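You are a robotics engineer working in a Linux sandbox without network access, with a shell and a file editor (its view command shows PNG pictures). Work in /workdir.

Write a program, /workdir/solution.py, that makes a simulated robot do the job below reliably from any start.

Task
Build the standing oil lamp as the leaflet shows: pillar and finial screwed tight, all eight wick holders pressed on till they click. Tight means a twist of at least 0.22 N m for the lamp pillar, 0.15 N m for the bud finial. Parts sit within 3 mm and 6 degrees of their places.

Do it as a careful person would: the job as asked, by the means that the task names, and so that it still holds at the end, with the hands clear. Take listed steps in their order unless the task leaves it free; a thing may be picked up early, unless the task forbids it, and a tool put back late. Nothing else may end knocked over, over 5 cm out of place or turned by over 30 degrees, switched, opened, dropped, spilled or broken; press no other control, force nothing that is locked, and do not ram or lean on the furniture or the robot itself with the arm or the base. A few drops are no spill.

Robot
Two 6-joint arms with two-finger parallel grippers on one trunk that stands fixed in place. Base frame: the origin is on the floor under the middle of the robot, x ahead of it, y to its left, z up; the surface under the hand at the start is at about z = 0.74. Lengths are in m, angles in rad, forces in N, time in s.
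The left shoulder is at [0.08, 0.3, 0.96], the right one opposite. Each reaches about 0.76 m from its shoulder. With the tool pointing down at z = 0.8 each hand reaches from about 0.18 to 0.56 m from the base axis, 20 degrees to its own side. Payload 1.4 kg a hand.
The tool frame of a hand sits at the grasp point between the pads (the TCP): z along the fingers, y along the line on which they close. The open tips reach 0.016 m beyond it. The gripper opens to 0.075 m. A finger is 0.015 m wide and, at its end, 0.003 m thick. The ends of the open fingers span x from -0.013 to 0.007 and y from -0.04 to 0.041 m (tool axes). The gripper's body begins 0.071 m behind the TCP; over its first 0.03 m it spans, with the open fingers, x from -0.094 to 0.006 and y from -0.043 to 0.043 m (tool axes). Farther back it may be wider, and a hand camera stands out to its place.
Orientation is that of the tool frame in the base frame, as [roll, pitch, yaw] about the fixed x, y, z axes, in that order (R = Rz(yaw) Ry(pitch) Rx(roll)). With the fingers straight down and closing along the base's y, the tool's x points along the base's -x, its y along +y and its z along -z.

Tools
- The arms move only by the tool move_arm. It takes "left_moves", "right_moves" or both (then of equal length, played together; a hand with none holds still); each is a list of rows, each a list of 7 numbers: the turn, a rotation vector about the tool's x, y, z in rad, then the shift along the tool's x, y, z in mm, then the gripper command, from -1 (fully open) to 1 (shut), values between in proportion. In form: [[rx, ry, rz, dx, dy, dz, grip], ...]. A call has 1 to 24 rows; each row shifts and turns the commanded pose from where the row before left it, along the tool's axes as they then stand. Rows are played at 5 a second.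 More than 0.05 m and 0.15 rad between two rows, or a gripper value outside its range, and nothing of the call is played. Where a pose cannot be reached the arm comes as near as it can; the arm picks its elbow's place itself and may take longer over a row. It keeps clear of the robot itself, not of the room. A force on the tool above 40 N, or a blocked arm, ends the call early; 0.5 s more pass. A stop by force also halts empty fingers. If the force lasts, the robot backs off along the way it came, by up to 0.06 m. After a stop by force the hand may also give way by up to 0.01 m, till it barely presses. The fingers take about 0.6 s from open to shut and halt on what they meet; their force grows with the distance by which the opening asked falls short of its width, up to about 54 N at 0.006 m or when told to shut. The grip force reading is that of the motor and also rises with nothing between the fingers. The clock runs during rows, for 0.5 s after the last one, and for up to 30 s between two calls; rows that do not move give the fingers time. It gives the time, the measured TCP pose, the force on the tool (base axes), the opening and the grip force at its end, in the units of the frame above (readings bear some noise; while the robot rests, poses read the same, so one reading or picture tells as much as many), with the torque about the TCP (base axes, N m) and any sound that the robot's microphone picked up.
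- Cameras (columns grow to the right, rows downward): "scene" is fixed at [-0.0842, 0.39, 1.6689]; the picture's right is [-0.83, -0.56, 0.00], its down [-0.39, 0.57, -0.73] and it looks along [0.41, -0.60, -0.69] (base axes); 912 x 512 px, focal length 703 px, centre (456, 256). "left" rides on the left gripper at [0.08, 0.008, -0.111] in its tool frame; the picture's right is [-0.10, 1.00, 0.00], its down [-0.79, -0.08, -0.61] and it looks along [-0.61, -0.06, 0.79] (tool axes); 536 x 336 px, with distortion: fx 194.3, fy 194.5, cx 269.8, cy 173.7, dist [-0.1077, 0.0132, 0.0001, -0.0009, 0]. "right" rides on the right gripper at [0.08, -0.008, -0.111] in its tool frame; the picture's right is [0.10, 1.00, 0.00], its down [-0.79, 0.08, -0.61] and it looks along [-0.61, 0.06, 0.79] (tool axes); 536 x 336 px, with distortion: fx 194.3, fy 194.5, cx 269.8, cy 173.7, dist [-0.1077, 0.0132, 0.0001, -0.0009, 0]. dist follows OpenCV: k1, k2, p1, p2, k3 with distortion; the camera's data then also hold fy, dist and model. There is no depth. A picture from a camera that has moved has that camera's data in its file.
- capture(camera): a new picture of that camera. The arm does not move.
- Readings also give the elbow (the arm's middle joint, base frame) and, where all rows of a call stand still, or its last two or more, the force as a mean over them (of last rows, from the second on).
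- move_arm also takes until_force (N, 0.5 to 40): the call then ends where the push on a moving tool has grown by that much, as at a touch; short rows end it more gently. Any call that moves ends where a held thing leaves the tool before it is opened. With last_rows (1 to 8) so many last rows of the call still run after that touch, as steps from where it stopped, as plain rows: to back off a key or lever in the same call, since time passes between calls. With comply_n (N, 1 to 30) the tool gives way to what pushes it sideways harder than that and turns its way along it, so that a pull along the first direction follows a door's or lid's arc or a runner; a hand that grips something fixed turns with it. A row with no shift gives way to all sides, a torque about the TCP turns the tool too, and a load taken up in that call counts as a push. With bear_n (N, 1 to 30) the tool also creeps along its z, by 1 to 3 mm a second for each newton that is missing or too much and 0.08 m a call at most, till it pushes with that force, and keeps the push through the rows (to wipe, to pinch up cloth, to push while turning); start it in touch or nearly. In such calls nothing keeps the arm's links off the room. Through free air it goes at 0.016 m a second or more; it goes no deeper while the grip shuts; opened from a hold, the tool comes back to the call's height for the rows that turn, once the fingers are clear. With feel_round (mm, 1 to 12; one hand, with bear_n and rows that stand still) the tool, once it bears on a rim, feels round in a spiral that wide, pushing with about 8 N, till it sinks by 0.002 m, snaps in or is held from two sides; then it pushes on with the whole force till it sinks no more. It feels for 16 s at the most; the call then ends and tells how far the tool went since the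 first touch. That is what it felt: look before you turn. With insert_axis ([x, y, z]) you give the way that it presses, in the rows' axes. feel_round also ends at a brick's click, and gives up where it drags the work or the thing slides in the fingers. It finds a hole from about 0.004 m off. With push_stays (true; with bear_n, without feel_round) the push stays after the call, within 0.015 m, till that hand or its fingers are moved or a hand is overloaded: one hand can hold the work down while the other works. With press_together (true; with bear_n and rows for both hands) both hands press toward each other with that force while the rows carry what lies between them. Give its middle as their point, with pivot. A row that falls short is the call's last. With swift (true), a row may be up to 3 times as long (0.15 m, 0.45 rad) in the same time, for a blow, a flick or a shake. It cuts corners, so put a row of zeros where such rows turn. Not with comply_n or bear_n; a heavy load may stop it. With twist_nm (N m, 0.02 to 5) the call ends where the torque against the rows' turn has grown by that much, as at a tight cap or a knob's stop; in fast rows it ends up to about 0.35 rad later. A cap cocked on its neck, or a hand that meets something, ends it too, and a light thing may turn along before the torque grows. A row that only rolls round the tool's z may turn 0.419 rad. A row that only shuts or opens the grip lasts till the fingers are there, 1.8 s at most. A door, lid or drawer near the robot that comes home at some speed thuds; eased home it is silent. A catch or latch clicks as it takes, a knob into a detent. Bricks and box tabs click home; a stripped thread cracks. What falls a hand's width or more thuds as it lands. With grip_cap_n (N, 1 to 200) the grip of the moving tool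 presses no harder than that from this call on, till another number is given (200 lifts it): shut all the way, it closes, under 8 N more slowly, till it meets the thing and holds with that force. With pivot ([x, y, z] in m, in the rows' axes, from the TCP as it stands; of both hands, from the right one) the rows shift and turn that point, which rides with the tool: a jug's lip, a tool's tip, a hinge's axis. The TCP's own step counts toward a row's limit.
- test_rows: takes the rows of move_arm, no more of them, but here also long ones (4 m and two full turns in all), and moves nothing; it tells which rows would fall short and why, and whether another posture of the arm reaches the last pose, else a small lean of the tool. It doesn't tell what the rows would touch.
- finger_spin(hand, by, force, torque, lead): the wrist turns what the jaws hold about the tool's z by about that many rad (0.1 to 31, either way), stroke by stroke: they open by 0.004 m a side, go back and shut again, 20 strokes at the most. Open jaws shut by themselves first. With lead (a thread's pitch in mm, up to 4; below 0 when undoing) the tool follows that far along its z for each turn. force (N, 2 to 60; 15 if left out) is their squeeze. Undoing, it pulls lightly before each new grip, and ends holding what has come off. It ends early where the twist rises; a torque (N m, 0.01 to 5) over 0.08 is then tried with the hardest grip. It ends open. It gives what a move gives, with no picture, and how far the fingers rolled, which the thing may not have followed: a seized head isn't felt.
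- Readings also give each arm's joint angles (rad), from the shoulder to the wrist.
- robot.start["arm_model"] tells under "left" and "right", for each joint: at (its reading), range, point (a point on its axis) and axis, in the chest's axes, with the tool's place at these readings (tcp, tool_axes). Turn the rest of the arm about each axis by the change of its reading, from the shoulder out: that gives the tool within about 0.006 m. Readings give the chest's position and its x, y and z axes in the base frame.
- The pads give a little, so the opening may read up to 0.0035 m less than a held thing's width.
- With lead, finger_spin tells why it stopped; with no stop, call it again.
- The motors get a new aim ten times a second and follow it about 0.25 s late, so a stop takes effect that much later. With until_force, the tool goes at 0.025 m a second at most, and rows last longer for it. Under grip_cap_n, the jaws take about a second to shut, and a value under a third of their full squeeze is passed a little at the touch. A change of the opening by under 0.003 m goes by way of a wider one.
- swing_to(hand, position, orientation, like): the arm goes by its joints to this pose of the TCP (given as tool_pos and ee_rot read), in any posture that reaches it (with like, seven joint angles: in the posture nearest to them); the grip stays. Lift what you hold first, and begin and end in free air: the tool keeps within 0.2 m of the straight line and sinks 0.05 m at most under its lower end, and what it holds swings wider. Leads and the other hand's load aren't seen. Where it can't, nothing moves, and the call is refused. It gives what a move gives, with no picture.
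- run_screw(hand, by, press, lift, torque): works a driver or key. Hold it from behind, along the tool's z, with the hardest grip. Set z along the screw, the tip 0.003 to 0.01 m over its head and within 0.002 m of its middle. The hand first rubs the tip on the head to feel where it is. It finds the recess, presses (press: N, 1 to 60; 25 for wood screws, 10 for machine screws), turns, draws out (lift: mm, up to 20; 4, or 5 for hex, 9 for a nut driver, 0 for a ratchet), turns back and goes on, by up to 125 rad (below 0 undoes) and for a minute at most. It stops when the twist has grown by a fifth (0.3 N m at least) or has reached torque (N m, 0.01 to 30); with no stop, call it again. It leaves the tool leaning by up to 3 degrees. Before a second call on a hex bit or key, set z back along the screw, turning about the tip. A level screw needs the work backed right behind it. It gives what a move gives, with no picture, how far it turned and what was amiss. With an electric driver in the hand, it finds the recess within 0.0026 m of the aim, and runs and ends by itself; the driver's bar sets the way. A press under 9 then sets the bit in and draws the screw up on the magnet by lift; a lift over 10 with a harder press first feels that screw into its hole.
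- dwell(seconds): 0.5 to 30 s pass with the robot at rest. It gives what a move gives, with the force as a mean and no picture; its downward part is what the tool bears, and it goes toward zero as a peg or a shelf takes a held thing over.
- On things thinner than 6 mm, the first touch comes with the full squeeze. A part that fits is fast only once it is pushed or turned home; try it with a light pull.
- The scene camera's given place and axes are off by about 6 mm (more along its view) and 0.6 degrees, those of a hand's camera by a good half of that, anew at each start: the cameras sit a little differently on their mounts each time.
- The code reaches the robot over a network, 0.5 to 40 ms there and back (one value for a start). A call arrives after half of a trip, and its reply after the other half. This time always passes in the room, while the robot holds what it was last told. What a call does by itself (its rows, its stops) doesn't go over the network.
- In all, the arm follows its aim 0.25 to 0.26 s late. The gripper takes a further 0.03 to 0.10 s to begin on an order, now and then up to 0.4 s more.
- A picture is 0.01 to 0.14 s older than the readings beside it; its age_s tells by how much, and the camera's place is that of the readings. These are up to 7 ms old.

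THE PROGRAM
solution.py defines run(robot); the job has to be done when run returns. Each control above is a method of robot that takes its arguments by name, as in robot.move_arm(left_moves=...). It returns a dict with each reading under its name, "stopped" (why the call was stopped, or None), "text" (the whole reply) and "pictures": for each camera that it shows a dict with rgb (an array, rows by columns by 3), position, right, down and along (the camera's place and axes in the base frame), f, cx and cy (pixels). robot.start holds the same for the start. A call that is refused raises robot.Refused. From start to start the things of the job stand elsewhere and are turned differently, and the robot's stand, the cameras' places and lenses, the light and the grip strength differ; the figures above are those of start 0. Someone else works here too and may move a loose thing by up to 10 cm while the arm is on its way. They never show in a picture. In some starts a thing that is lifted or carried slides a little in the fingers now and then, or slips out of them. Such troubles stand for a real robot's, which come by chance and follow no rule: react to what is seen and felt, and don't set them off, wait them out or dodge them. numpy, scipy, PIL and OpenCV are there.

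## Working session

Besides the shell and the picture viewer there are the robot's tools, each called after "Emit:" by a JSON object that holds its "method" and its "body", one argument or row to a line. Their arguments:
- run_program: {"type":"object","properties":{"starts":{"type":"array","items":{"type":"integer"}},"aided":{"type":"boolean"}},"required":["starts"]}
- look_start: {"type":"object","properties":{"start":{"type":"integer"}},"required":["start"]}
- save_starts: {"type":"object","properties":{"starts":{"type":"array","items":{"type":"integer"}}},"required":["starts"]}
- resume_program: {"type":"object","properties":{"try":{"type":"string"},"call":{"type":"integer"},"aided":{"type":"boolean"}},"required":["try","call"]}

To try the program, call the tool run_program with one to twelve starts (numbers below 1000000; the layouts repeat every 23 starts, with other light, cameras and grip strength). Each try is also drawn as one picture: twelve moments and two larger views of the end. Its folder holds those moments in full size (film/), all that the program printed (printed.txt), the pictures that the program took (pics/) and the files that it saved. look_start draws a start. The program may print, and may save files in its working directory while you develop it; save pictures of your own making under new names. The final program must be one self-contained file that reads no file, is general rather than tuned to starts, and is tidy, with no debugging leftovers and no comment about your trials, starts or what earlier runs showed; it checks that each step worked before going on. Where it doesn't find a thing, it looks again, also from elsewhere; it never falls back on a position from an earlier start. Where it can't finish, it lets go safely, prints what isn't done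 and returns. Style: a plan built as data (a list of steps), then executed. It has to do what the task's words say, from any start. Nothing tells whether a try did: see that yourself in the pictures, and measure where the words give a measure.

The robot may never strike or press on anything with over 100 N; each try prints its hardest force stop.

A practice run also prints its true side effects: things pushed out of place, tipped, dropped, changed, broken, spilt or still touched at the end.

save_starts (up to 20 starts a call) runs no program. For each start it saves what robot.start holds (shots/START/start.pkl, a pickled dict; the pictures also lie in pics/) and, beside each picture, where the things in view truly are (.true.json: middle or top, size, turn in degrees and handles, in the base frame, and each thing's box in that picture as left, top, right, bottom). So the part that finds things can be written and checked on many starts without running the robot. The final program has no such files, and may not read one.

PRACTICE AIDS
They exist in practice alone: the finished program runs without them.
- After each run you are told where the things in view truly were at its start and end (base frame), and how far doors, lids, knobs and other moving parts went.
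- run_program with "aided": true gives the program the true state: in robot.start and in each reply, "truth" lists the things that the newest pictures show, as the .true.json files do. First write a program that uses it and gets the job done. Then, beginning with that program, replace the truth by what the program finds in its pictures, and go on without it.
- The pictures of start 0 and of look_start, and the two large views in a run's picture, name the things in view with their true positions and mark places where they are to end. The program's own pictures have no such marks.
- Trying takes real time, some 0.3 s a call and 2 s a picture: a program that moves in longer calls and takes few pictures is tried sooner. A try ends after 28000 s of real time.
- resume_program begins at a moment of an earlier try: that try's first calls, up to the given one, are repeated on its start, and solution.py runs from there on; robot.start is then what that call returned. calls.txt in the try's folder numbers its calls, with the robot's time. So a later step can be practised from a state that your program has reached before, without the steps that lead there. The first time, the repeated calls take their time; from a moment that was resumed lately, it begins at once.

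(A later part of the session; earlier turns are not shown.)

```bash
cd /workdir; ls; wc -l src/*.py dev/*.py; cat solution.py; ls runs
```

```text
dev
pics
runs
shots
solution.py
src
start0
view
   472 src/a_base.py
   159 src/b_shapes.py
    91 src/c_room.py
   151 src/d_hand.py
   125 src/e_bench.py
   172 src/f_find.py
   132 src/g_plan.py
   188 src/h_scene.py
   449 src/i_build.py
    24 dev/cal.py
    28 dev/crop.py
     9 dev/d1.py
    12 dev/d2.py
    44 dev/feas.py
    40 dev/fit1.py
    49 dev/hb.py
    48 dev/kin.py
    17 dev/lay.py
     7 dev/mem.py
    12 dev/mkviews.py
    20 dev/ovs.py
    20 dev/pins.py
     7 dev/plot.py
    26 dev/prof.py
    10 dev/prof2.py
    13 dev/prof3.py
    53 dev/prof4.py
    19 dev/rb.py
    16 dev/rel.py
    64 dev/sfm.py
     8 dev/show.py
    22 dev/t1.py
    15 dev/t10.py
    15 dev/t11.py
    27 dev/t12.py
     9 dev/t13.py
    20 dev/t14.py
     8 dev/t15.py
    11 dev/t2.py
    30 dev/t3.py
    13 dev/t4.py
    19 dev/t5.py
    13 dev/t6.py
     5 dev/t7.py
     9 dev/t8.py
     7 dev/t9.py
    15 dev/tab.py
    12 dev/tour.py
   113 dev/tracer.py
    87 dev/xp.py
  2935 total
import sys
sys.path.insert(0,'/workdir/dev')
import tracer
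def run(robot):
    tracer.run(robot,attempts=3)
002_start1
004_start0
005_start0
005_start8
006_start0
006_start8
007_start0
008_start0
009_start0
010_start0
011_start0
012_start0
012_start5
013_start1
013_start10
013_start13
013_start15
013_start2
013_start5
013_start7
013_start9
014_start1
014_start2
014_start20
014_start4
015_start19
016_start0
017_start0
018_start1
018_start13
018_start15
018_start19
018_start2
018_start4
018_start7
018_start9
```

```bash
cd /workdir; cat src/a_base.py src/b_shapes.py
```

```text
import cv2
import numpy as np
from scipy import ndimage
from scipy.spatial.transform import Rotation

MM = 1e-3
DEG = np.pi / 180
TABLE_Z = 0.74
UP = np.array([0.0, 0.0, 1.0])


# ---------------------------------------------------------------- geometry

def rot(vector):
    return cv2.Rodrigues(np.asarray(vector, float))[0]


def rotvec(matrix):
    return Rotation.from_matrix(matrix[:3, :3]).as_rotvec()


def pose(position=(0, 0, 0), axes=np.eye(3)):
    result = np.eye(4)
    result[:3, :3], result[:3, 3] = axes, position
    return result


def pose_from_axes(position, x, y, z):
    u, _, v = np.linalg.svd(np.array([x, y, z], float).T)
    return pose(position, u @ v)


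def inverse(frame):
    return pose(-frame[:3, :3].T @ frame[:3, 3], frame[:3, :3].T)


def apply(frame, points):
    return np.asarray(points) @ frame[:3, :3].T + frame[:3, 3]


def apply_each(frames, points):
    return points @ np.swapaxes(frames[..., :3, :3], -1, -2) + frames[..., None, :3, 3]


def shifted(frames, shift):
    result = np.array(frames)
    result[..., :3, 3] += shift
    return result


def raised(frames, height):
    return shifted(frames, UP * height)


def turn_about(point, vector):
    """The motion that turns space about a line through a point."""
    axes = rot(vector)
    return pose(point - axes @ point, axes)


def between(a, b, share):
    axes = a[:3, :3] @ rot(share * rotvec(inverse(a) @ b))
    return pose(a[:3, 3] + share * (b[:3, 3] - a[:3, 3]), axes)


def unit(vectors):
    return vectors / (np.linalg.norm(vectors, axis=-1, keepdims=True) + 1e-12)


def length(vectors):
    return np.linalg.norm(vectors, axis=-1)


def wrap(angle, period=2 * np.pi):
    return (angle + period / 2) % period - period / 2


def heading(vector):
    return np.arctan2(vector[1], vector[0])


def along(angle):
    return np.array([np.cos(angle), np.sin(angle), 0.0])


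def turns(axis, angles):
    """Poses turned about the x, y or z axis (0, 1, 2), one for each angle."""
    angles, a, b = np.asarray(angles, float), (axis + 1) % 3, (axis + 2) % 3
    frames = np.tile(np.eye(4), angles.shape + (1, 1))
    frames[..., a, a] = frames[..., b, b] = np.cos(angles)
    frames[..., b, a], frames[..., a, b] = np.sin(angles), -np.sin(angles)
    return frames


def tool_turns(yaw, tilt=0.0, roll=0.0):
    """Fingers down with the gripper's body toward yaw, leaning toward yaw by tilt, rolled about the fingers."""
    return turns(2, yaw) @ turns(1, np.pi - np.asarray(tilt)) @ turns(2, roll)


def grid(*ranges):
    """All combinations of the ranges' values, one array for each range."""
    return [values.ravel() for values in np.meshgrid(*ranges, indexing="ij")]


def thin(points, cell):
    return points[np.unique(np.floor(points / cell).astype(int), axis=0, return_index=True)[1]]


def segment_distance(points, a, b):
    share = np.clip(np.sum((points - a) * (b - a), -1) / np.sum((b - a) ** 2, -1), 0, 1)
    return length(points - a - share[..., None] * (b - a))


# ---------------------------------------------------------------- the arm as it really stands

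class ArmModel:
    """Kinematics of one arm, and the errors between its readings and its true pose."""

    MOVING = [0, 1, 3, 4, 5, 6]
    UPPER, FORE, WRIST, CRANK, ELBOW_BEND = 0.264, 0.2522, 0.074, 0.02, 0.2402
    HAND = np.array([0.044, 0.0, 0.1663])
    # joint zeros (6), camera turn (3), camera shift (3), sag per N m (joints 2 to 5), play (joints 4 and 5),
    # the base's lean (2) and shift (3)
    PRIOR = np.r_[np.zeros(12), np.array([0.05, 0.09, 0.25, 0.5, 0.1, 0.08]) * DEG, np.zeros(5)]
    SPREAD = np.r_[[3 * DEG] * 6, [0.35 * DEG] * 3, [4 * MM] * 3, np.array([0.02, 0.04, 0.15, 0.2, 0.05, 0.05]) * DEG,
                   [0.5 * DEG] * 2, 8 * MM, 8 * MM, 4 * MM]
    JITTER = np.array([0.08, 0.04, 0.05, 0.08, 0.12, 0.12]) * DEG

    def __init__(self, start, side):
        model, chest = start["arm_model"][side], np.array(start["chest position"])
        self.side, self.mirror = side, 1 if side == "right" else -1
        self.at = np.array(model["at"])[self.MOVING]
        self.limits = np.array(model["range"])[self.MOVING]
        self.points = np.array(model["point"])[self.MOVING] + chest
        self.axes = unit(np.array(model["axis"])[self.MOVING])
        self.home = pose_from_axes(model["tcp"] + chest, *model["tool_axes"])
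        self.base = np.r_[self.points[0, :2], self.points[1, 2]]
        self.mount = inverse(self.read(start)) @ camera_pose(start["pictures"][side])
        self.errors = self.PRIOR.copy()

    def read(self, reply):
        axes = Rotation.from_euler("xyz", reply[self.side + "_ee_rot"]).as_matrix()
        return pose(reply[self.side + "_tool_pos"], axes)

    def angles(self, reply):
        return np.array(reply[self.side + "_joint angles"])[self.MOVING]

    def chain(self, q):
        """The tool's pose, and a point and the axis of each joint."""
        frame, points, axes = np.eye(4), [], []
        for point, axis, angle in zip(self.points, self.axes, q - self.at):
            points.append(apply(frame, point))
            axes.append(frame[:3, :3] @ axis)
            frame = frame @ turn_about(point, axis * angle)
        return frame @ self.home, np.array(points), np.array(axes)

    def solve(self, tools):
        """Joint angles for tool poses, and whether the arm is long enough for them."""
        tools = np.asarray(tools)
        wrist = tools[..., :3, 3] - tools[..., :3, :3] @ self.HAND - self.base
        bearing = np.arctan2(wrist[..., 1], wrist[..., 0])
        c, s = np.cos(bearing)[..., None], np.sin(bearing)[..., None]
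        out = c * tools[..., 0, :3] + s * tools[..., 1, :3]
        side = c * tools[..., 1, :3] - s * tools[..., 0, :3]
        pitch = np.arctan2(out[..., 2], tools[..., 2, 2]) % (2 * np.pi)
        u = length(wrist[..., :2]) - self.CRANK - self.WRIST * np.sin(pitch)
        v = wrist[..., 2] - self.WRIST * np.cos(pitch)
        stretch = (u * u + v * v - self.UPPER ** 2 - self.FORE ** 2) / (2 * self.UPPER * self.FORE)
        bend = np.arccos(np.clip(stretch, -1, 1))
        shoulder = np.arctan2(u, v) - np.arctan2(self.FORE * np.sin(bend), self.UPPER + self.FORE * np.cos(bend))
        elbow = bend + self.ELBOW_BEND
        q = np.stack([self.mirror * bearing, shoulder, elbow, pitch - shoulder - elbow,
                      np.pi / 2 - self.mirror * np.arcsin(np.clip(side[..., 2], -1, 1)),
                      self.mirror * np.arctan2(side[..., 0], side[..., 1])], -1)
        return q, abs(stretch) < 1

    def postures(self, tools):
        """Joint angles as they would read at true tool poses, and how far they keep from the joints' limits."""
        q, reached = self.solve(inverse(self.stand()) @ tools)
        q = q - self.errors[:6]
        return q, np.where(reached, self.margin(q), -1.0)

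    def margin(self, q):
        limits = np.minimum(q - self.limits[:, 0], self.limits[:, 1] - q).min(-1)
        return np.minimum(limits, q[..., 2] - self.ELBOW_BEND - 3 * DEG)

    def tools(self, q):
        """True tool poses and skeletons for joint angles as read."""
        tools, skeletons = self.forward(q + self.errors[:6])
        return self.stand() @ tools, apply(self.stand(), skeletons)

    def forward(self, q):
        """Tool poses for arrays of joint angles, and the arm's skeleton: shoulder, elbow, wrist, the wrist's motor."""
        bearing, shoulder, elbow, wrist, swing, roll = np.moveaxis(np.asarray(q)[..., None], -2, 0)
        out = np.concatenate([np.cos(bearing), self.mirror * np.sin(bearing), 0 * bearing], -1)
        side = np.cross(UP, out)

        def way(pitch):
            return np.sin(pitch) * out + np.cos(pitch) * UP

        pitch = shoulder + elbow + wrist
        first = self.base + self.CRANK * out
        second = first + self.UPPER * way(shoulder)
        third = second + self.FORE * way(shoulder + elbow - self.ELBOW_BEND)
        centre = third + self.WRIST * way(pitch)
        z = np.sin(swing) * way(pitch) + self.mirror * np.cos(swing) * side
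        x, y = way(pitch + np.pi / 2), np.cross(z, way(pitch + np.pi / 2))
        x, y = np.cos(roll) * x + self.mirror * np.sin(roll) * y, np.cos(roll) * y - self.mirror * np.sin(roll) * x
        tools = np.zeros(out.shape[:-1] + (4, 4))
        tools[..., :3, :3], tools[..., 3, 3] = np.stack([x, y, z], -1), 1
        tools[..., :3, 3] = centre + tools[..., :3, :3] @ self.HAND
        return tools, np.stack([first, second, third, centre, centre + 0.06 * way(pitch - np.pi / 2)], -2)

    def error_terms(self, q):
        """How the error figures add up to each joint's error in this posture."""
        tool, points, axes = self.chain(q)
        wrist = apply(tool, -self.HAND)
        masses = [(1.4, (points[1] + points[2]) / 2), (1.0, (points[2] + points[3]) / 2),
                  (0.45, 0.7 * wrist + 0.3 * points[3]), (0.9, wrist + 0.053 * tool[:3, 2])]
        terms = np.zeros((6, len(self.PRIOR)))
        terms[:, :6] = np.eye(6)
        for j in range(1, 5):
            moment = sum(mass * (centre - points[j]) for mass, centre in masses[j - 1:])
            torque = 9.81 * (axes[j, 1] * moment[0] - axes[j, 0] * moment[1])
            terms[j, 11 + j] = torque
            if j >= 3:
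                terms[j, 13 + j] = np.tanh(torque / 0.03)
        return terms

    def stand(self):
        return shifted(turn_about(self.base, np.r_[self.errors[18:20], 0]), self.errors[20:23])

    def correction(self, q, slack=0.0):
        """The motion that takes the pose as read to the true pose."""
        true = self.stand() @ self.chain(q + self.error_terms(q) @ self.errors + slack)[0]
        return true @ inverse(self.chain(q)[0])

    def camera_in_tool(self):
        return self.mount @ pose(self.errors[9:12], rot(self.errors[6:9]))

    def twists(self, q, camera):
        """The camera's twist (turn, then shift at the origin) for each error figure and for each joint."""
        terms = self.error_terms(q)
        _, points, axes = self.chain(q + terms @ self.errors)
        points, axes = apply(self.stand(), points), axes @ self.stand()[:3, :3].T
        joints = np.vstack([axes.T, np.cross(points, axes).T])
        figures = joints @ terms
        figures[:, 6:9] = np.vstack([camera[:3, :3], np.cross(camera[:3, 3], camera[:3, :3].T).T])
        figures[3:, 9:12] = camera[:3, :3]
        figures[:, 18:20] = np.vstack([np.eye(3), np.cross(self.base, np.eye(3)).T])[:, :2]
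        figures[3:, 20:23] = np.eye(3)
        return figures, joints


# ---------------------------------------------------------------- pictures

def camera_pose(picture):
    return pose_from_axes(picture["position"], picture["right"], picture["down"], picture["along"])


def blur(image, sigma):
    return cv2.GaussianBlur(image, (0, 0), sigma)


def grown(mask, pixels):
    """A mask widened by so many pixels, or narrowed if that is negative."""
    disc = cv2.getStructuringElement(cv2.MORPH_ELLIPSE, (2 * abs(pixels) + 1,) * 2)
    return (cv2.dilate if pixels > 0 else cv2.erode)(np.uint8(mask), disc) > 0


def sample(image, pixels, outside=0.0):
    """Bilinear values of an image at an array of pixels."""
    flat = np.asarray(pixels, np.float32).reshape(-1, 2)
    padded = np.zeros((len(flat) // 512 + 1, 512, 2), np.float32)
    padded.reshape(-1, 2)[:len(flat)] = flat
    values = cv2.remap(image, padded, None, cv2.INTER_LINEAR, borderValue=(outside,) * 4)
    return values.reshape(-1, *image.shape[2:])[:len(flat)].reshape(np.shape(pixels)[:-1] + image.shape[2:])


class View:
    """A picture with its camera's pose. Its pixels are sorted into table, warm (brass, wood) and pale (paper)."""

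    def __init__(self, picture, arm=None, reply=None):
        self.rgb = np.asarray(picture["rgb"]).astype(np.float32)
        self.focal = np.array([picture["f"], picture.get("fy", picture["f"])])
        self.centre = np.array([picture["cx"], picture["cy"]], float)
        self.dist = np.array(picture.get("dist", np.zeros(5)), float)
        self.given = self.camera = camera_pose(picture)
        self.arm, self.slack = arm, np.zeros(6)
        if arm:
            self.q, self.gap = arm.angles(reply), reply[arm.side + "_finger_gap"]
            self.place()
        red, green, blue = np.moveaxis(np.log(blur(self.rgb, 0.8) + 6), 2, 0)
        teal = (green - red > 0.15) & (blue - red > 0.1) & (green - blue > -0.12)
        hue, light = np.median([(blue - red)[teal], green[teal]], 1) if teal.sum() > 200 else (0.35, 4.9)
        self.table = (blue - red > 0.45 * hue) & (green - red > 0.12) & (green - blue > -0.12)
        self.warm = (green - blue > 0.2) & ~self.table
        self.pale = (green > light + 0.2) & ~self.warm & ~self.table

    def place(self):
        """Put the camera where the arm's model says that it was."""
        arm = self.arm
        self.tool = arm.correction(self.q, self.slack) @ self.given @ inverse(arm.mount)
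        self.camera = self.tool @ arm.camera_in_tool()

    @property
    def eye(self):
        return self.camera[:3, 3]

    def project(self, points):
        local = (points - self.eye) @ self.camera[:3, :3]
        x, y = np.moveaxis(local[..., :2] / np.maximum(local[..., 2:], 1e-4), -1, 0)
        k1, k2, p1, p2, _ = self.dist
        r2 = np.minimum(x * x + y * y, 6.0)
        scale = 1 + r2 * (k1 + k2 * r2)
        bent = [x * scale + 2 * p1 * x * y + p2 * (r2 + 2 * x * x), y * scale + p1 * (r2 + 2 * y * y) + 2 * p2 * x * y]
        return np.clip(np.stack(bent, -1) * self.focal + self.centre, -9e3, 9e3)

    def region(self, corners):
        """The pixels within a flat polygon in space."""
        rim = np.linspace(corners, np.roll(corners, -1, 0), 60, axis=1).reshape(-1, 3)
        local = apply(inverse(self.camera), rim)
        local[:, 2] = np.maximum(local[:, 2], length(local[:, :2]) / 2.4)
        mask = np.zeros(self.table.shape, np.uint8)
        return cv2.fillPoly(mask, [np.int32(self.project(apply(self.camera, local)) * 16)], 1, shift=4) > 0

    def inside(self, pixels, border=2):
        rows, columns = self.rgb.shape[:2]
        return np.all((pixels > border) & (pixels < np.array([columns, rows]) - 1 - border), -1)


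# ---------------------------------------------------------------- the table's grain as a reference

class TableMap:
    """A mosaic of the table top's grain. Matching pictures by it calibrates the arms and places each picture."""

    CELL, ORIGIN, SHAPE = 1.25 * MM, np.array([-0.05, -1.0]), (800, 1400)
    HALF_PATCH, STRIDE = 18, 24

    def __init__(self):
        self.total = np.zeros(self.SHAPE, np.float32)
        self.weight = np.zeros(self.SHAPE, np.float32)

    @classmethod
    def points(cls, cells):
        xy = cls.ORIGIN + np.asarray(cells) * cls.CELL
        return np.concatenate([xy, np.full(xy.shape[:-1] + (1,), TABLE_Z)], -1)

    @classmethod
    def grain(cls, view):
        """The view's band-passed table grain seen from straight above, and the weight of each cell."""
        coarse = cls.points(np.moveaxis(np.mgrid[1.5:cls.SHAPE[0]:4, 1.5:cls.SHAPE[1]:4], 0, -1))
< truncated lines 353-374 >
...ow = np.s_[i - edge:i + edge + 1, j - edge:j + edge + 1]
            cross, own, other, area = (cv2.matchTemplate(big, small, cv2.TM_CCORR) for big, small in (
                (b[window], a[patch]), (mask_b[window], a[patch] ** 2),
                (b[window] ** 2, mask_a[patch]), (mask_b[window], mask_a[patch])))
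            score = cross / np.sqrt(np.maximum(own * other, 1e-10)) * (area > 0.25 * a[patch].size)
            sure = score * np.sqrt(np.maximum(area, 0) / a[patch].size)
            u, v = np.unravel_index(sure.argmax(), sure.shape)
            if sure[u, v] < 0.33 or not (0 < u < 2 * steps and 0 < v < 2 * steps):
                continue
            fine = [np.clip((low - high) / (2 * min(low + high - 2 * top, -1e-6)), -1, 1)
                    for low, top, high in (score[u - 1:u + 2, v], score[u, v - 1:v + 2])]
            middle = np.argwhere(mask_a[patch] * mask_b[patch] > 0).mean(0) + (i - half, j - half)
            found.append([*middle, *(middle + (u - steps, v - steps) + fine), sure[u, v]])
        found = np.array(found).reshape(-1, 5)
        return cls.points(found[:, :2]), cls.points(found[:, 2:4]), found[:, 4]

    @staticmethod
    def ground(view, local):
        """Where rays (as points in the camera's frame) meet the table, and how that moves with the camera's twist."""
        rays = local @ view.camera[:3, :3].T
        points = view.eye + rays * ((TABLE_Z - view.eye[2]) / rays[:, 2:])
        slide = np.zeros((len(rays), 2, 3))
        slide[:, 0, 0] = slide[:, 1, 1] = 1
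        slide[:, :, 2] = -rays[:, :2] / rays[:, 2:]
        return points[:, :2], np.concatenate([np.cross(points[:, None], slide), slide], 2)

    def calibrate(self, views, reaches=(0.04, 0.025, 0.01, 0.004, 0.003)):
        """Fit the arms' errors so that all views agree on the grain. Returns how many matches agree."""
        for reach in reaches:
            agreeing = self._adjust(views, self._link(views, reach), reach)
        self.total[:], self.weight[:] = 0, 0
        for view in views:
            self.add(self.grain(view))
        return agreeing

    def _link(self, views, reach):
        grains = [(np.float16(image), weight > 0) for image, weight in map(self.grain, views)]
        seen, links = [mask[::8, ::8] for _, mask in grains], []
        for i, view in enumerate(views):
            shared = [np.sum(seen[i] & seen[j]) for j in range(i)]
            for j in set(np.argsort(shared)[-4:]) | set(range(max(i - 2, 0), i)):
                a, b, sure = self.match(grains[i], grains[j], reach)
                if len(sure) >= 4:
                    links.append((i, j, apply(inverse(view.camera), a), apply(inverse(views[j].camera), b), sure))
        return links

    def _adjust(self, views, links, reach):
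        arms = list({view.arm.side: view.arm for view in views}.values())
        count = len(ArmModel.PRIOR)
        spread = np.r_[np.tile(ArmModel.SPREAD, len(arms)), np.tile(ArmModel.JITTER, len(views))]
        agreeing = 0
        for scale in np.geomspace(reach / 2, max(reach / 16, 0.5 * MM), 10):
            twists = np.zeros((len(views), 6, len(spread)))
            for i, view in enumerate(views):
                first, own = count * arms.index(view.arm), count * len(arms) + 6 * i
                twists[i, :, first:first + count], twists[i, :, own:own + 6] = view.arm.twists(view.q, view.camera)
            offset = np.concatenate([arm.errors - arm.PRIOR for arm in arms] + [view.slack for view in views])
            normal, pull, agreeing = np.diag(spread ** -2), offset / spread ** 2, 0
            for i, j, a, b, sure in links:
                (here, move_a), (there, move_b) = self.ground(views[i], a), self.ground(views[j], b)
                miss = length(here - there)
                weight = np.repeat(sure ** 2 / (1 + (miss / scale) ** 2) ** 2 / (1.5 * scale) ** 2, 2)
                move, both = np.concatenate([move_a, -move_b], 2).reshape(-1, 12), np.vstack([twists[i], twists[j]])
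                normal += both.T @ ((move.T * weight) @ move) @ both
                pull += both.T @ ((move.T * weight) @ (here - there).ravel())
                agreeing += np.sum(miss < MM)
            step = -np.linalg.solve(normal, pull)
            for k, arm in enumerate(arms):
                arm.errors = arm.errors + step[count * k:count * (k + 1)]
            for view, change in zip(views, step[count * len(arms):].reshape(-1, 6)):
                view.slack = view.slack + change
                view.place()
        return agreeing

    def add(self, grain):
        self.total += grain[0] * grain[1] ** 2
        self.weight += grain[1] ** 2

    def register(self, view):
        """Correct a hand camera's pose by the mosaic, and add the picture to it. True if they matched."""
        mosaic = (self.total / (self.weight + 1e-6), self.weight)
        a, b, sure = self.match(self.grain(view), mosaic, 5 * MM)
        local, spread, miss = apply(inverse(view.camera), a), 1.5 * ArmModel.JITTER, np.zeros(0)
        for scale in np.geomspace(3 * MM, 0.5 * MM, 8) if len(sure) >= 6 else ():
            here, move = self.ground(view, local)
            miss = length(here - b[:, :2])
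            weight = np.repeat(sure ** 2 / (1 + (miss / scale) ** 2) ** 2 / scale ** 2, 2)
            move = move.reshape(-1, 6) @ view.arm.twists(view.q, view.camera)[1]
            view.slack = view.slack - np.linalg.solve(
                (move.T * weight) @ move + np.diag(spread ** -2),
                (move.T * weight) @ (here - b[:, :2]).ravel() + view.slack / spread ** 2)
            view.place()
        view.matches = int(np.sum(miss < MM))
        if view.matches < 6:
            view.slack = np.zeros(6)
            view.place()
            return False
        self.add(self.grain(view))
        return True
from a_base import *
from scipy.spatial import ConvexHull


# ---------------------------------------------------------------- the lamp's parts

class Shape:
    """A turned part, given by its profile in mm (radius, height), with beaks drawn out of its rim if it has any."""

    def __init__(self, name, profile, grip, beaks=0, beak=None, pins=(0, 0)):
        self.name, self.beaks = name, beaks
        self.grip_height, self.grip_width = np.array(grip) * MM
        self.profile = np.array(profile, float) * MM
        self.height, self.base_radius = self.profile[:, 1].max(), self.profile[1, 0]
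        pieces = [np.linspace(a, b, int(length(b - a) / (3 * MM)) + 1, endpoint=False)
                  for a, b in zip(self.profile, self.profile[1:])]
        radii, heights = np.vstack(pieces + [self.profile[-1:]]).T[:, :, None]
        count = 180 if beaks else 96 if radii.max() > 30 * MM else 48
        angles = np.arange(count) * 2 * np.pi / count
        heights = heights + 0 * angles
        if beaks:
            reach, half_width, rise, power = beak
            point = np.clip(1 - abs(wrap(angles, 2 * np.pi / beaks)) / (half_width * DEG), 0, 1) ** power
            share = np.clip((radii - radii.max()) / (9 * MM) + 1, 0, 1) * point
            radii, heights = radii + share * reach * MM, heights + share * rise * MM
        self.grid = np.stack([radii * np.cos(angles), radii * np.sin(angles), heights], -1)
        self.radius = float(length(self.grid[..., :2]).max())
        low, high = self.grid[:-1], self.grid[1:]
        self.quads = np.stack([low, np.roll(low, -1, 1), np.roll(high, -1, 1), high], 2)
        self.middles = self.quads.mean(2)
        self.normals = unit(np.cross(self.quads[:, :, 2] - self.quads[:, :, 0],
                                     self.quads[:, :, 3] - self.quads[:, :, 1]))
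        self.pins = [(pins[0] * along(2 * np.pi * k / beaks) + pins[1] * UP) * MM for k in range(beaks)]
        pins = [pin + UP * height * MM + along(angle) * 1.8 * MM
                for pin in self.pins for height in (2, 6) for angle in np.arange(4) * np.pi / 2]
        self.cloud = np.vstack([thin(self.grid[:len(pieces[0]) - 1:-1].reshape(-1, 3), 3.5 * MM), *pins])
        self.skin = thin(self.grid.reshape(-1, 3), max(self.radius / 14, 1.2 * MM))
        self.hull = np.array([along(angle) * self.radius + UP * height
                              for angle in np.arange(8) * np.pi / 4 for height in (0, self.height)])

    def rests(self):
        """The ways in which the part can rest on a level surface, upright first, with its middle over the origin."""
        if self.radius > 0.04:
            return [np.eye(4)]
        (r, z), (last_r, last_z) = self.profile[1:].T, self.profile[:-1].T
        middle = UP * np.average((z + last_z) / 2, weights=(z - last_z) * (r * r + r * last_r + last_r * last_r))
        section = np.vstack([self.profile, self.profile * (-1, 1)])
        hull, found = ConvexHull(section), []
        for ends, (out, up, offset) in zip(section[hull.simplices], hull.equations):
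            spots = np.sort((ends - middle[::2]) @ (-up, out))
            if out > -1e-6 and spots[0] < 0.5 * MM and spots[1] > -0.5 * MM and spots[1] - spots[0] > 2.5 * MM:
                frame = turns(1, np.arctan2(out, -up))
                found.append(shifted(frame, -apply(frame, middle) * (1, 1, 0) - UP * offset))
        return sorted(found, key=lambda frame: -frame[2, 2])

    def distance(self, points):
        """Roughly, from points in the part's frame to the cylinder round it."""
        return np.maximum(length(points[..., :2]) - self.radius, abs(points[..., 2] - self.height / 2) - self.height / 2)

    def outline(self, view, frame):
        """Points of the part (in its own frame) on its outline in a view, and the outward normals in the picture."""
        eye = apply(inverse(frame), view.eye)
        front = np.sum(self.normals * (eye - self.middles), -1) > 0
        k, j = np.nonzero(front[:-1] != front[1:])
        m, n = np.nonzero(front != np.roll(front, -1, 1))
        ends = np.vstack([self.quads[k, j, 2:], self.quads[m, n, 1:3]])
        hidden = np.vstack([self.middles[k + front[k, j], j], self.middles[m, (n + front[m, n]) % front.shape[1]]])
        pixels = view.project(apply(frame, ends))
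        middle, run = pixels.mean(1), pixels[:, 1] - pixels[:, 0]
        normals = unit(run[:, ::-1] * (1, -1))
        normals *= np.sign(np.sum(normals * (middle - view.project(apply(frame, hidden))), 1))[:, None]
        keep = view.inside(middle, 5)
        if keep.any():
            corner = middle[keep].min(0) - 4
            mask = self.paint(view, frame, corner, middle[keep].max(0) + 4 - corner, 2, front)
            keep &= sample(mask, (middle + normals - corner) * 2) < 0.5
        return ends.mean(1)[keep], normals[keep], np.minimum(length(run), 2.0)[keep]

    def paint(self, view, frame, corner, size, zoom=1, front=None):
        """The part's silhouette within a window of the view."""
        if front is None:
            front = np.sum(self.normals * (apply(inverse(frame), view.eye) - self.middles), -1) > 0
        mask = np.zeros(np.ceil(np.asarray(size)[::-1] * zoom).astype(int), np.float32)
        for quad in np.int32((view.project(apply(frame, self.quads[front])) - corner) * zoom * 16):
            cv2.fillConvexPoly(mask, quad, 1.0, shift=4)
        return mask


def dish_profile(rim, rim_height, height):
    """Only a dish's bright lip counts as its outline: the wall below mirrors the table."""
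    return [(0, rim_height - 1.6), (rim - 1, rim_height - 1.5), (rim, rim_height - 0.8), (rim - 0.7, rim_height),
            (rim - 9, 3), (12.2, 3), (12.2, height), (0, height)]


FOOT = Shape("foot", [(0, 2), (65.3, 2), (65.3, 7.2), (61.3, 11.6), (56, 14), (42, 21.5), (21.5, 28), (21.5, 32),
                      (3.7, 32), (3.9, 113), (3, 114), (0, 114)], (70, 7.6))
DRIP_PLATE = Shape("drip plate", dish_profile(53.4, 12.1, 24), (15.5, 25.4))
KNOP = Shape("knop", [(0, 0), (12.8, 0), (12.8, 3), (21.5, 14.7), (21.5, 19), (12.8, 27), (12.6, 30), (0, 30)],
             (14, 43))
RING = Shape("ribbed ring", [(0, 0), (14.5, 0), (17.3, 2.7), (17.3, 15), (15, 17.6), (0, 17.6)], (12.5, 34.6))
PILLAR = Shape("pillar", [(0, 0), (16, 0), (16, 5), (11.8, 9), (11.8, 33), (17.2, 37), (17.2, 40.2), (2.9, 40.2),
                          (3, 127), (2, 128), (0, 128)], (68, 6))
FIVE_DISH = Shape("five-beaked dish", dish_profile(63.4, 12.1, 24), (15.5, 25.4), 5, (13.6, 10.9, 0.85, 1.05), (45, 4))
BALUSTER = Shape("baluster", [(0, 0), (12.4, 0), (12.4, 2), (8.5, 6.4), (15.4, 14.5), (15.4, 17.6), (9.2, 28),
                              (12.4, 30), (12.4, 32), (0, 32)], (14, 31))
THREE_DISH = Shape("three-beaked dish", dish_profile(45.1, 12.4, 22), (15.5, 25.4), 3, (14.1, 15.9, 0.9, 1.35), (26, 4))
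FINIAL = Shape("finial", [(0, 0), (13.4, 0), (13.4, 12.5), (7, 15.5), (12, 21), (12.9, 27), (7.1, 38.4), (1, 48),
                          (0, 48)], (25, 26))
HOLDER = Shape("wick holder", [(0, 0), (6.85, 0), (6.85, 16.7), (3.8, 20.2), (1.9, 20.5), (2.8, 24.3), (1.1, 31),
                               (0, 31)], (13, 13.7))
SHAPES = (FOOT, DRIP_PLATE, KNOP, RING, PILLAR, FIVE_DISH, BALUSTER, THREE_DISH, FINIAL, HOLDER)


class Thing:
    """A part and where it is. While it is held, in_hand is its pose in the tool's frame."""

    def __init__(self, shape, frame):
        self.shape, self.frame, self.in_hand = shape, frame, None

    @property
    def position(self):
        return self.frame[:3, 3]

    @property
    def middle(self):
        return apply(self.frame, UP * min(self.shape.grip_height, self.shape.height / 2))

    @property
    def points(self):
        return apply(self.frame, self.shape.cloud)

    @property
    def upright(self):
        return self.frame[2, 2] > 0.9

    @property
    def yaw(self):
        return heading(self.frame[:, 0])


def edge_image(view):
    """Colour channels in which the outlines of brass stand out more than its highlights."""
    if not hasattr(view, "edges"):
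        red, green, blue = np.moveaxis(np.sqrt(blur(view.rgb, 0.5) + 4), 2, 0)
        view.edges = np.dstack([red - blue, 1.5 * (green - (red + blue) / 2), 0.2 * (red + green + blue) / 3])
    return view.edges


def find_edges(view, pixels, normals, reach):
    """For outline points, how far out along their normals the edge lies (pixels), and how clear it is."""
    steps = np.arange(-reach - 1, reach + 1.01, 0.5)
    strip = sample(edge_image(view), pixels[:, None] + steps[:, None] * normals[:, None])
    slope = length(strip[:, 2:] - strip[:, :-2])
    left, peak, right = slope[:, :-2], slope[:, 1:-1], slope[:, 2:]
    score = (peak >= left) * (peak > right) * np.minimum(peak, 0.6) * np.exp(-0.7 * (steps[2:-2] / reach) ** 2)
    rows, best = np.arange(len(pixels)), score.argmax(1)
    left, peak, right = left[rows, best], peak[rows, best], right[rows, best]
    offset = steps[2:-2][best] + 0.25 * (left - right) / np.minimum(left + right - 2 * peak, -1e-6)
    return offset, np.clip((peak - 0.06) / 0.25, 0, 1) * (score[rows, best] > 0)
```

```bash
cd /workdir; cat src/c_room.py src/d_hand.py
```

```text
from b_shapes import *


# ---------------------------------------------------------------- the room that an arm takes up

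class Solid:
    """Convex blocks, given by their corners in mm, with a table of distances to them."""

    def __init__(self, blocks, cell):
        blocks = [np.array(block, float) * MM for block in blocks]
        self.blocks, self.corners, self.cell = blocks, np.vstack(blocks), cell
        self.low = self.corners.min(0) - 0.045
        self.last = np.int32((self.corners.max(0) + 0.045 - self.low) / cell)
        filled = np.zeros(self.last + 1, bool)
        for block in blocks:
            first, last = (np.int32((end - self.low) / cell) for end in (block.min(0), block.max(0) + 2 * cell))
            window = tuple(slice(a, b) for a, b in zip(first, last))
            points, planes = np.moveaxis(np.mgrid[window], 0, -1) * cell + self.low, ConvexHull(block).equations
            filled[window] |= np.all([points @ plane[:3] + plane[3] < cell / 3 for plane in planes], 0)
        inner, outer = (np.float32(ndimage.distance_transform_edt(mask)) for mask in (filled, ~filled))
        self.table = (outer - inner) * cell

    def distance(self, points):
        cells = np.clip(np.int32((points - self.low) / self.cell + 0.5), 0, self.last)
        return self.table[cells[..., 0], cells[..., 1], cells[..., 2]]


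def slabs(*levels):
    """Corners of a block from its sections (z, x from, x to, y from, y to)."""
    return [(x, y, z) for z, *sides in levels for x in sides[:2] for y in sides[2:]]


FINGER = Solid([slabs((16, -8, 6.5, 0, 3), (0, -20, 6.5, 0, 5), (-20, -35, 6.5, 0, 10)),
                slabs((-20, -35, 6.5, 0, 10), (-38, -55, 6.5, 0, 17)),
                slabs((-38, -55, 6.5, 0, 17), (-52, -94, 6.5, 0, 23), (-64, -94, 6.5, 0, 15))], MM)
PALM = Solid([slabs((-64, -94, 6.5, -43, 43), (-101, -94, 6.5, -43, 43)),
              [(-44 + 31 * np.cos(a), 31 * np.sin(a), z) for a in np.arange(8) * np.pi / 4 for z in (-95, -200)],
              slabs((-100, -96, -60, -18, 18), (-136, -96, -60, -18, 18)),
              slabs((-125, -44, 90, -16, 16), (-139, -44, 90, -16, 16)),
              [(x, y, z) for x, z in ((95, -113), (113, -133), (93, -149), (76, -129)) for y in (-22, 22)]], 2 * MM)


def hand_corners(gap):
    finger = FINGER.corners + (0, gap / 2, 0)
    return np.vstack([finger, finger * (1, -1, 1), PALM.corners])


def hand_distance(local, gap):
    """Distance from points in the tool frame to the hand."""
    beside = np.stack([local[..., 0], abs(local[..., 1]) - gap / 2, local[..., 2]], -1)
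    return np.minimum(FINGER.distance(beside), PALM.distance(local))


def trunk_distance(corners):
    beyond = np.stack([corners[..., 0] - 0.165, abs(corners[..., 1]) - 0.45, abs(corners[..., 2] - 0.83) - 0.05], -1)
    return beyond.max(-1).min(-1)


def own_clearance(model, q, gap):
    """For arrays of joint angles, how far the hand keeps from the table, the trunk and its own arm.

    The further a place is from the fingertips, the less exactly it is known, and the more room it is given.
    """
    (tools, skeletons), own = model.tools(q), hand_corners(gap)
    corners = apply_each(tools, own)
    return np.min([(corners[..., 2] - TABLE_Z - 0.03 * length(own)).min(-1) + 0.002,
                   trunk_distance(apply_each(model.forward(q)[0], own)), trunk_distance(corners) + 0.015,
                   segment_distance(corners, skeletons[:, :1], skeletons[:, 1:2]).min(-1) - 0.055,
                   segment_distance(corners, model.base, model.base - 0.1 * UP).min(-1) - 0.09], 0)


def clearance(model, q, gap, points, load=None):
    """For arrays of joint angles, how far the arm, its hand and its load keep from points."""
    tools, skeletons = model.tools(q)
    corners, room = apply_each(tools, hand_corners(gap)), np.full(len(q), 0.04)
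    tall = thin(points[points[:, 2] > TABLE_Z + 0.09], 0.012)
    for part in np.array_split(np.arange(len(q)), len(q) // 30 + 1) if len(q) else ():
        def near(cloud, places, reach):
            return np.float32(cloud[np.all((cloud > places.min((0, 1)) - reach) & (cloud < places.max((0, 1)) + reach), 1)])

        frames = np.float32(tools[part])
        local = (near(points, corners[part], 0.12 if load else 0.04) - frames[:, None, :3, 3]) @ frames[:, :3, :3]
        found = [hand_distance(local, gap) - 0.02 * np.minimum(length(local), 0.2)]
        beside = near(tall, skeletons[part], 0.1)
        for link, radius in enumerate((0.055, 0.06, 0.045, 0.042)):
            found.append(segment_distance(beside, skeletons[part, link, None], skeletons[part, link + 1, None]) - radius)
        if load:
            found.append(load.shape.distance(apply(inverse(load.in_hand), local)))
            found.append(apply_each(tools[part] @ load.in_hand, load.shape.hull)[..., 2] - TABLE_Z)
        room[part] = np.concatenate(found, 1).min(1, initial=0.04)
    return room
from c_room import *


# ---------------------------------------------------------------- moving a hand

class Trouble(Exception):
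    """A step did not go as meant."""


class Hand:
    """One arm, moved by true poses of its tool.

    Slack and offset are what the last picture added to the arm's model; lead is how far the command runs ahead.
    """

    OPEN = 0.075

    def __init__(self, robot, side):
        self.robot, self.side, self.reply = robot, side, robot.start
        self.model = ArmModel(robot.start, side)
        self.command, self.grip = self.model.read(robot.start), -1.0
        self.lead, self.slack, self.offset = np.zeros(6), np.zeros(6), np.eye(4)
        self.load, self.sounds = None, ""

    @property
    def q(self):
        return self.model.solve(self.model.read(self.reply))[0]

    @property
    def tool(self):
        return self.offset @ self.model.correction(self.q, self.slack) @ self.model.read(self.reply)

    @property
    def gap(self):
        return self.reply[self.side + "_finger_gap"]

    @property
    def twist(self):
        return self.reply[self.side + "_wrist_torque"][2]

    def as_read(self, tool):
        """The pose that the arm reads when its tool truly stands at this one."""
        q = self.model.postures(tool)[0]
        for _ in range(2):
            read = inverse(self.offset @ self.model.correction(q, self.slack)) @ tool
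            q = self.model.solve(read)[0]
        return read

    def rows_to(self, command, step=0.045):
        start, self.command = self.command, command
        change = inverse(start) @ command
        count = int(max(length(change[:3, 3]) / step, length(rotvec(change)) / 0.145)) + 1
        poses = [between(start, command, k / count) for k in range(count + 1)]
        changes = [inverse(a) @ b for a, b in zip(poses, poses[1:])]
        return [np.r_[rotvec(change), change[:3, 3] / MM, self.grip].tolist() for change in changes]

    def still(self, count):
        return [[0.0] * 6 + [self.grip]] * count

    def play(self, rows):
        """Play rows. It is trouble if they are cut short, or if the load has left the fingers."""
        for first in range(0, len(rows), 24):
            self.reply = self.robot.move_arm(**{self.side + "_moves": rows[first:first + 24]})
            self.sounds += str(self.reply.get("heard", ""))
            cause = self.reply["stopped"] or next((key for key in self.reply if "out of reach" in key), None)
            if cause:
                self.command = self.model.read(self.reply)
                self.lead[:] = 0
            if self.load and self.gap < 0.5 * self.load.shape.grip_width:
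                name, self.load = self.load.shape.name, None
                raise Trouble(f"the {name} slipped out of the fingers")
            if cause:
                raise Trouble(cause)

    def go(self, *tools, leads=None):
        """Go through true poses, in straight lines, with the present lead or with one for each pose."""
        rows = []
        for tool, lead in zip(tools, leads or [self.lead] * len(tools)):
            read, self.lead = self.as_read(tool), lead.copy()
            rows += self.rows_to(pose(read[:3, 3] + lead[3:], rot(lead[:3]) @ read[:3, :3]), 0.012)
        self.play(rows and rows + self.still(1))

    def travel(self, space, tool):
        """Go to a true pose: straight out into free air, round what is in the way, and straight in."""
        leaving, entering = space.way_out(self.tool), space.way_out(tool)[::-1]
        way = space.route(*self.model.postures(np.array([leaving[-1], entering[0]]))[0])
        if way is None:
            raise Trouble("no free way")
        self.go(*leaving[1:])
        self.lead, self.slack, self.offset, rows = np.zeros(6), np.zeros(6), np.eye(4), []
        for first, last, room in zip(way[0], way[0][1:], way[1]):
            for q in space.line(first, last, float(np.clip(2 * room, 0.015, 0.06)))[1:]:
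                rows += self.rows_to(self.model.forward(q)[0])
            rows += self.still(1)
        self.play(rows)
        if len(entering) > 1:
            self.settle(entering[0], 2 * MM)
            self.go(*entering[1:])

    def miss(self, tool):
        now = self.tool
        return np.r_[rotvec(tool @ inverse(now)), tool[:3, 3] - now[:3, 3]]

    def learn(self, tool, axes=(1, 1, 1)):
        """Lead the command by what the soft joints fall short of this pose."""
        miss = self.miss(tool)
        self.lead += 0.7 * np.r_[miss[:3] * (abs(miss[:3]) > 0.6 * DEG), miss[3:] * axes]
        self.lead = np.clip(self.lead, *np.outer((-1, 1), np.repeat((4 * DEG, 0.02), 3)))

    def settle(self, tool, tolerance=0.7 * MM):
        for _ in range(5):
            self.go(tool)
            miss = self.miss(tool)
            if length(miss[3:]) < tolerance and length(miss[:3]) < 1.2 * DEG:
                break
            self.learn(tool)

    def lower(self, tool, free, beyond=0.0, give=3 * MM, step=3 * MM, guided=False):
        """Go straight down to a pose, or a little beyond it. Returns how far above the pose the hand ends.

        Down to the height free above the pose nothing can be in the way. Further down, the hand stops once it is
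        held up by more than give, or at a click. A guided hand leaves it to a rod to keep it in line.
        """
        height, self.sounds = self.tool[2, 3] - tool[2, 3], ""
        while height > -beyond + 1e-6 and "snap" not in self.sounds:
            height = max(height - max(step, min(0.4 * (height - free), 0.01)), -beyond)
            aim = raised(tool, height)
            self.go(aim)
            held = -self.miss(aim)[5]
            if height < free and held > give:
                break
            if not guided:
                self.learn(aim, (1, 1, height >= free) if height >= free or held < MM else (0, 0, 0))
        return self.tool[2, 3] - tool[2, 3]

    def relax(self):
        """Stop pushing on what the hand touches."""
        self.go(self.tool)

    def open_to(self, gap):
        grip, self.load = float(np.clip(1 - 2 * gap / self.OPEN, -1, 1)), None
        if grip != self.grip:
            self.grip = grip
            self.play(self.still(2))

    def shut(self):
        self.grip = 1.0
        self.play(self.still(3))

    def picture(self):
        return View(self.robot.capture(camera=self.side)["pictures"][self.side], self.model, self.reply)
```

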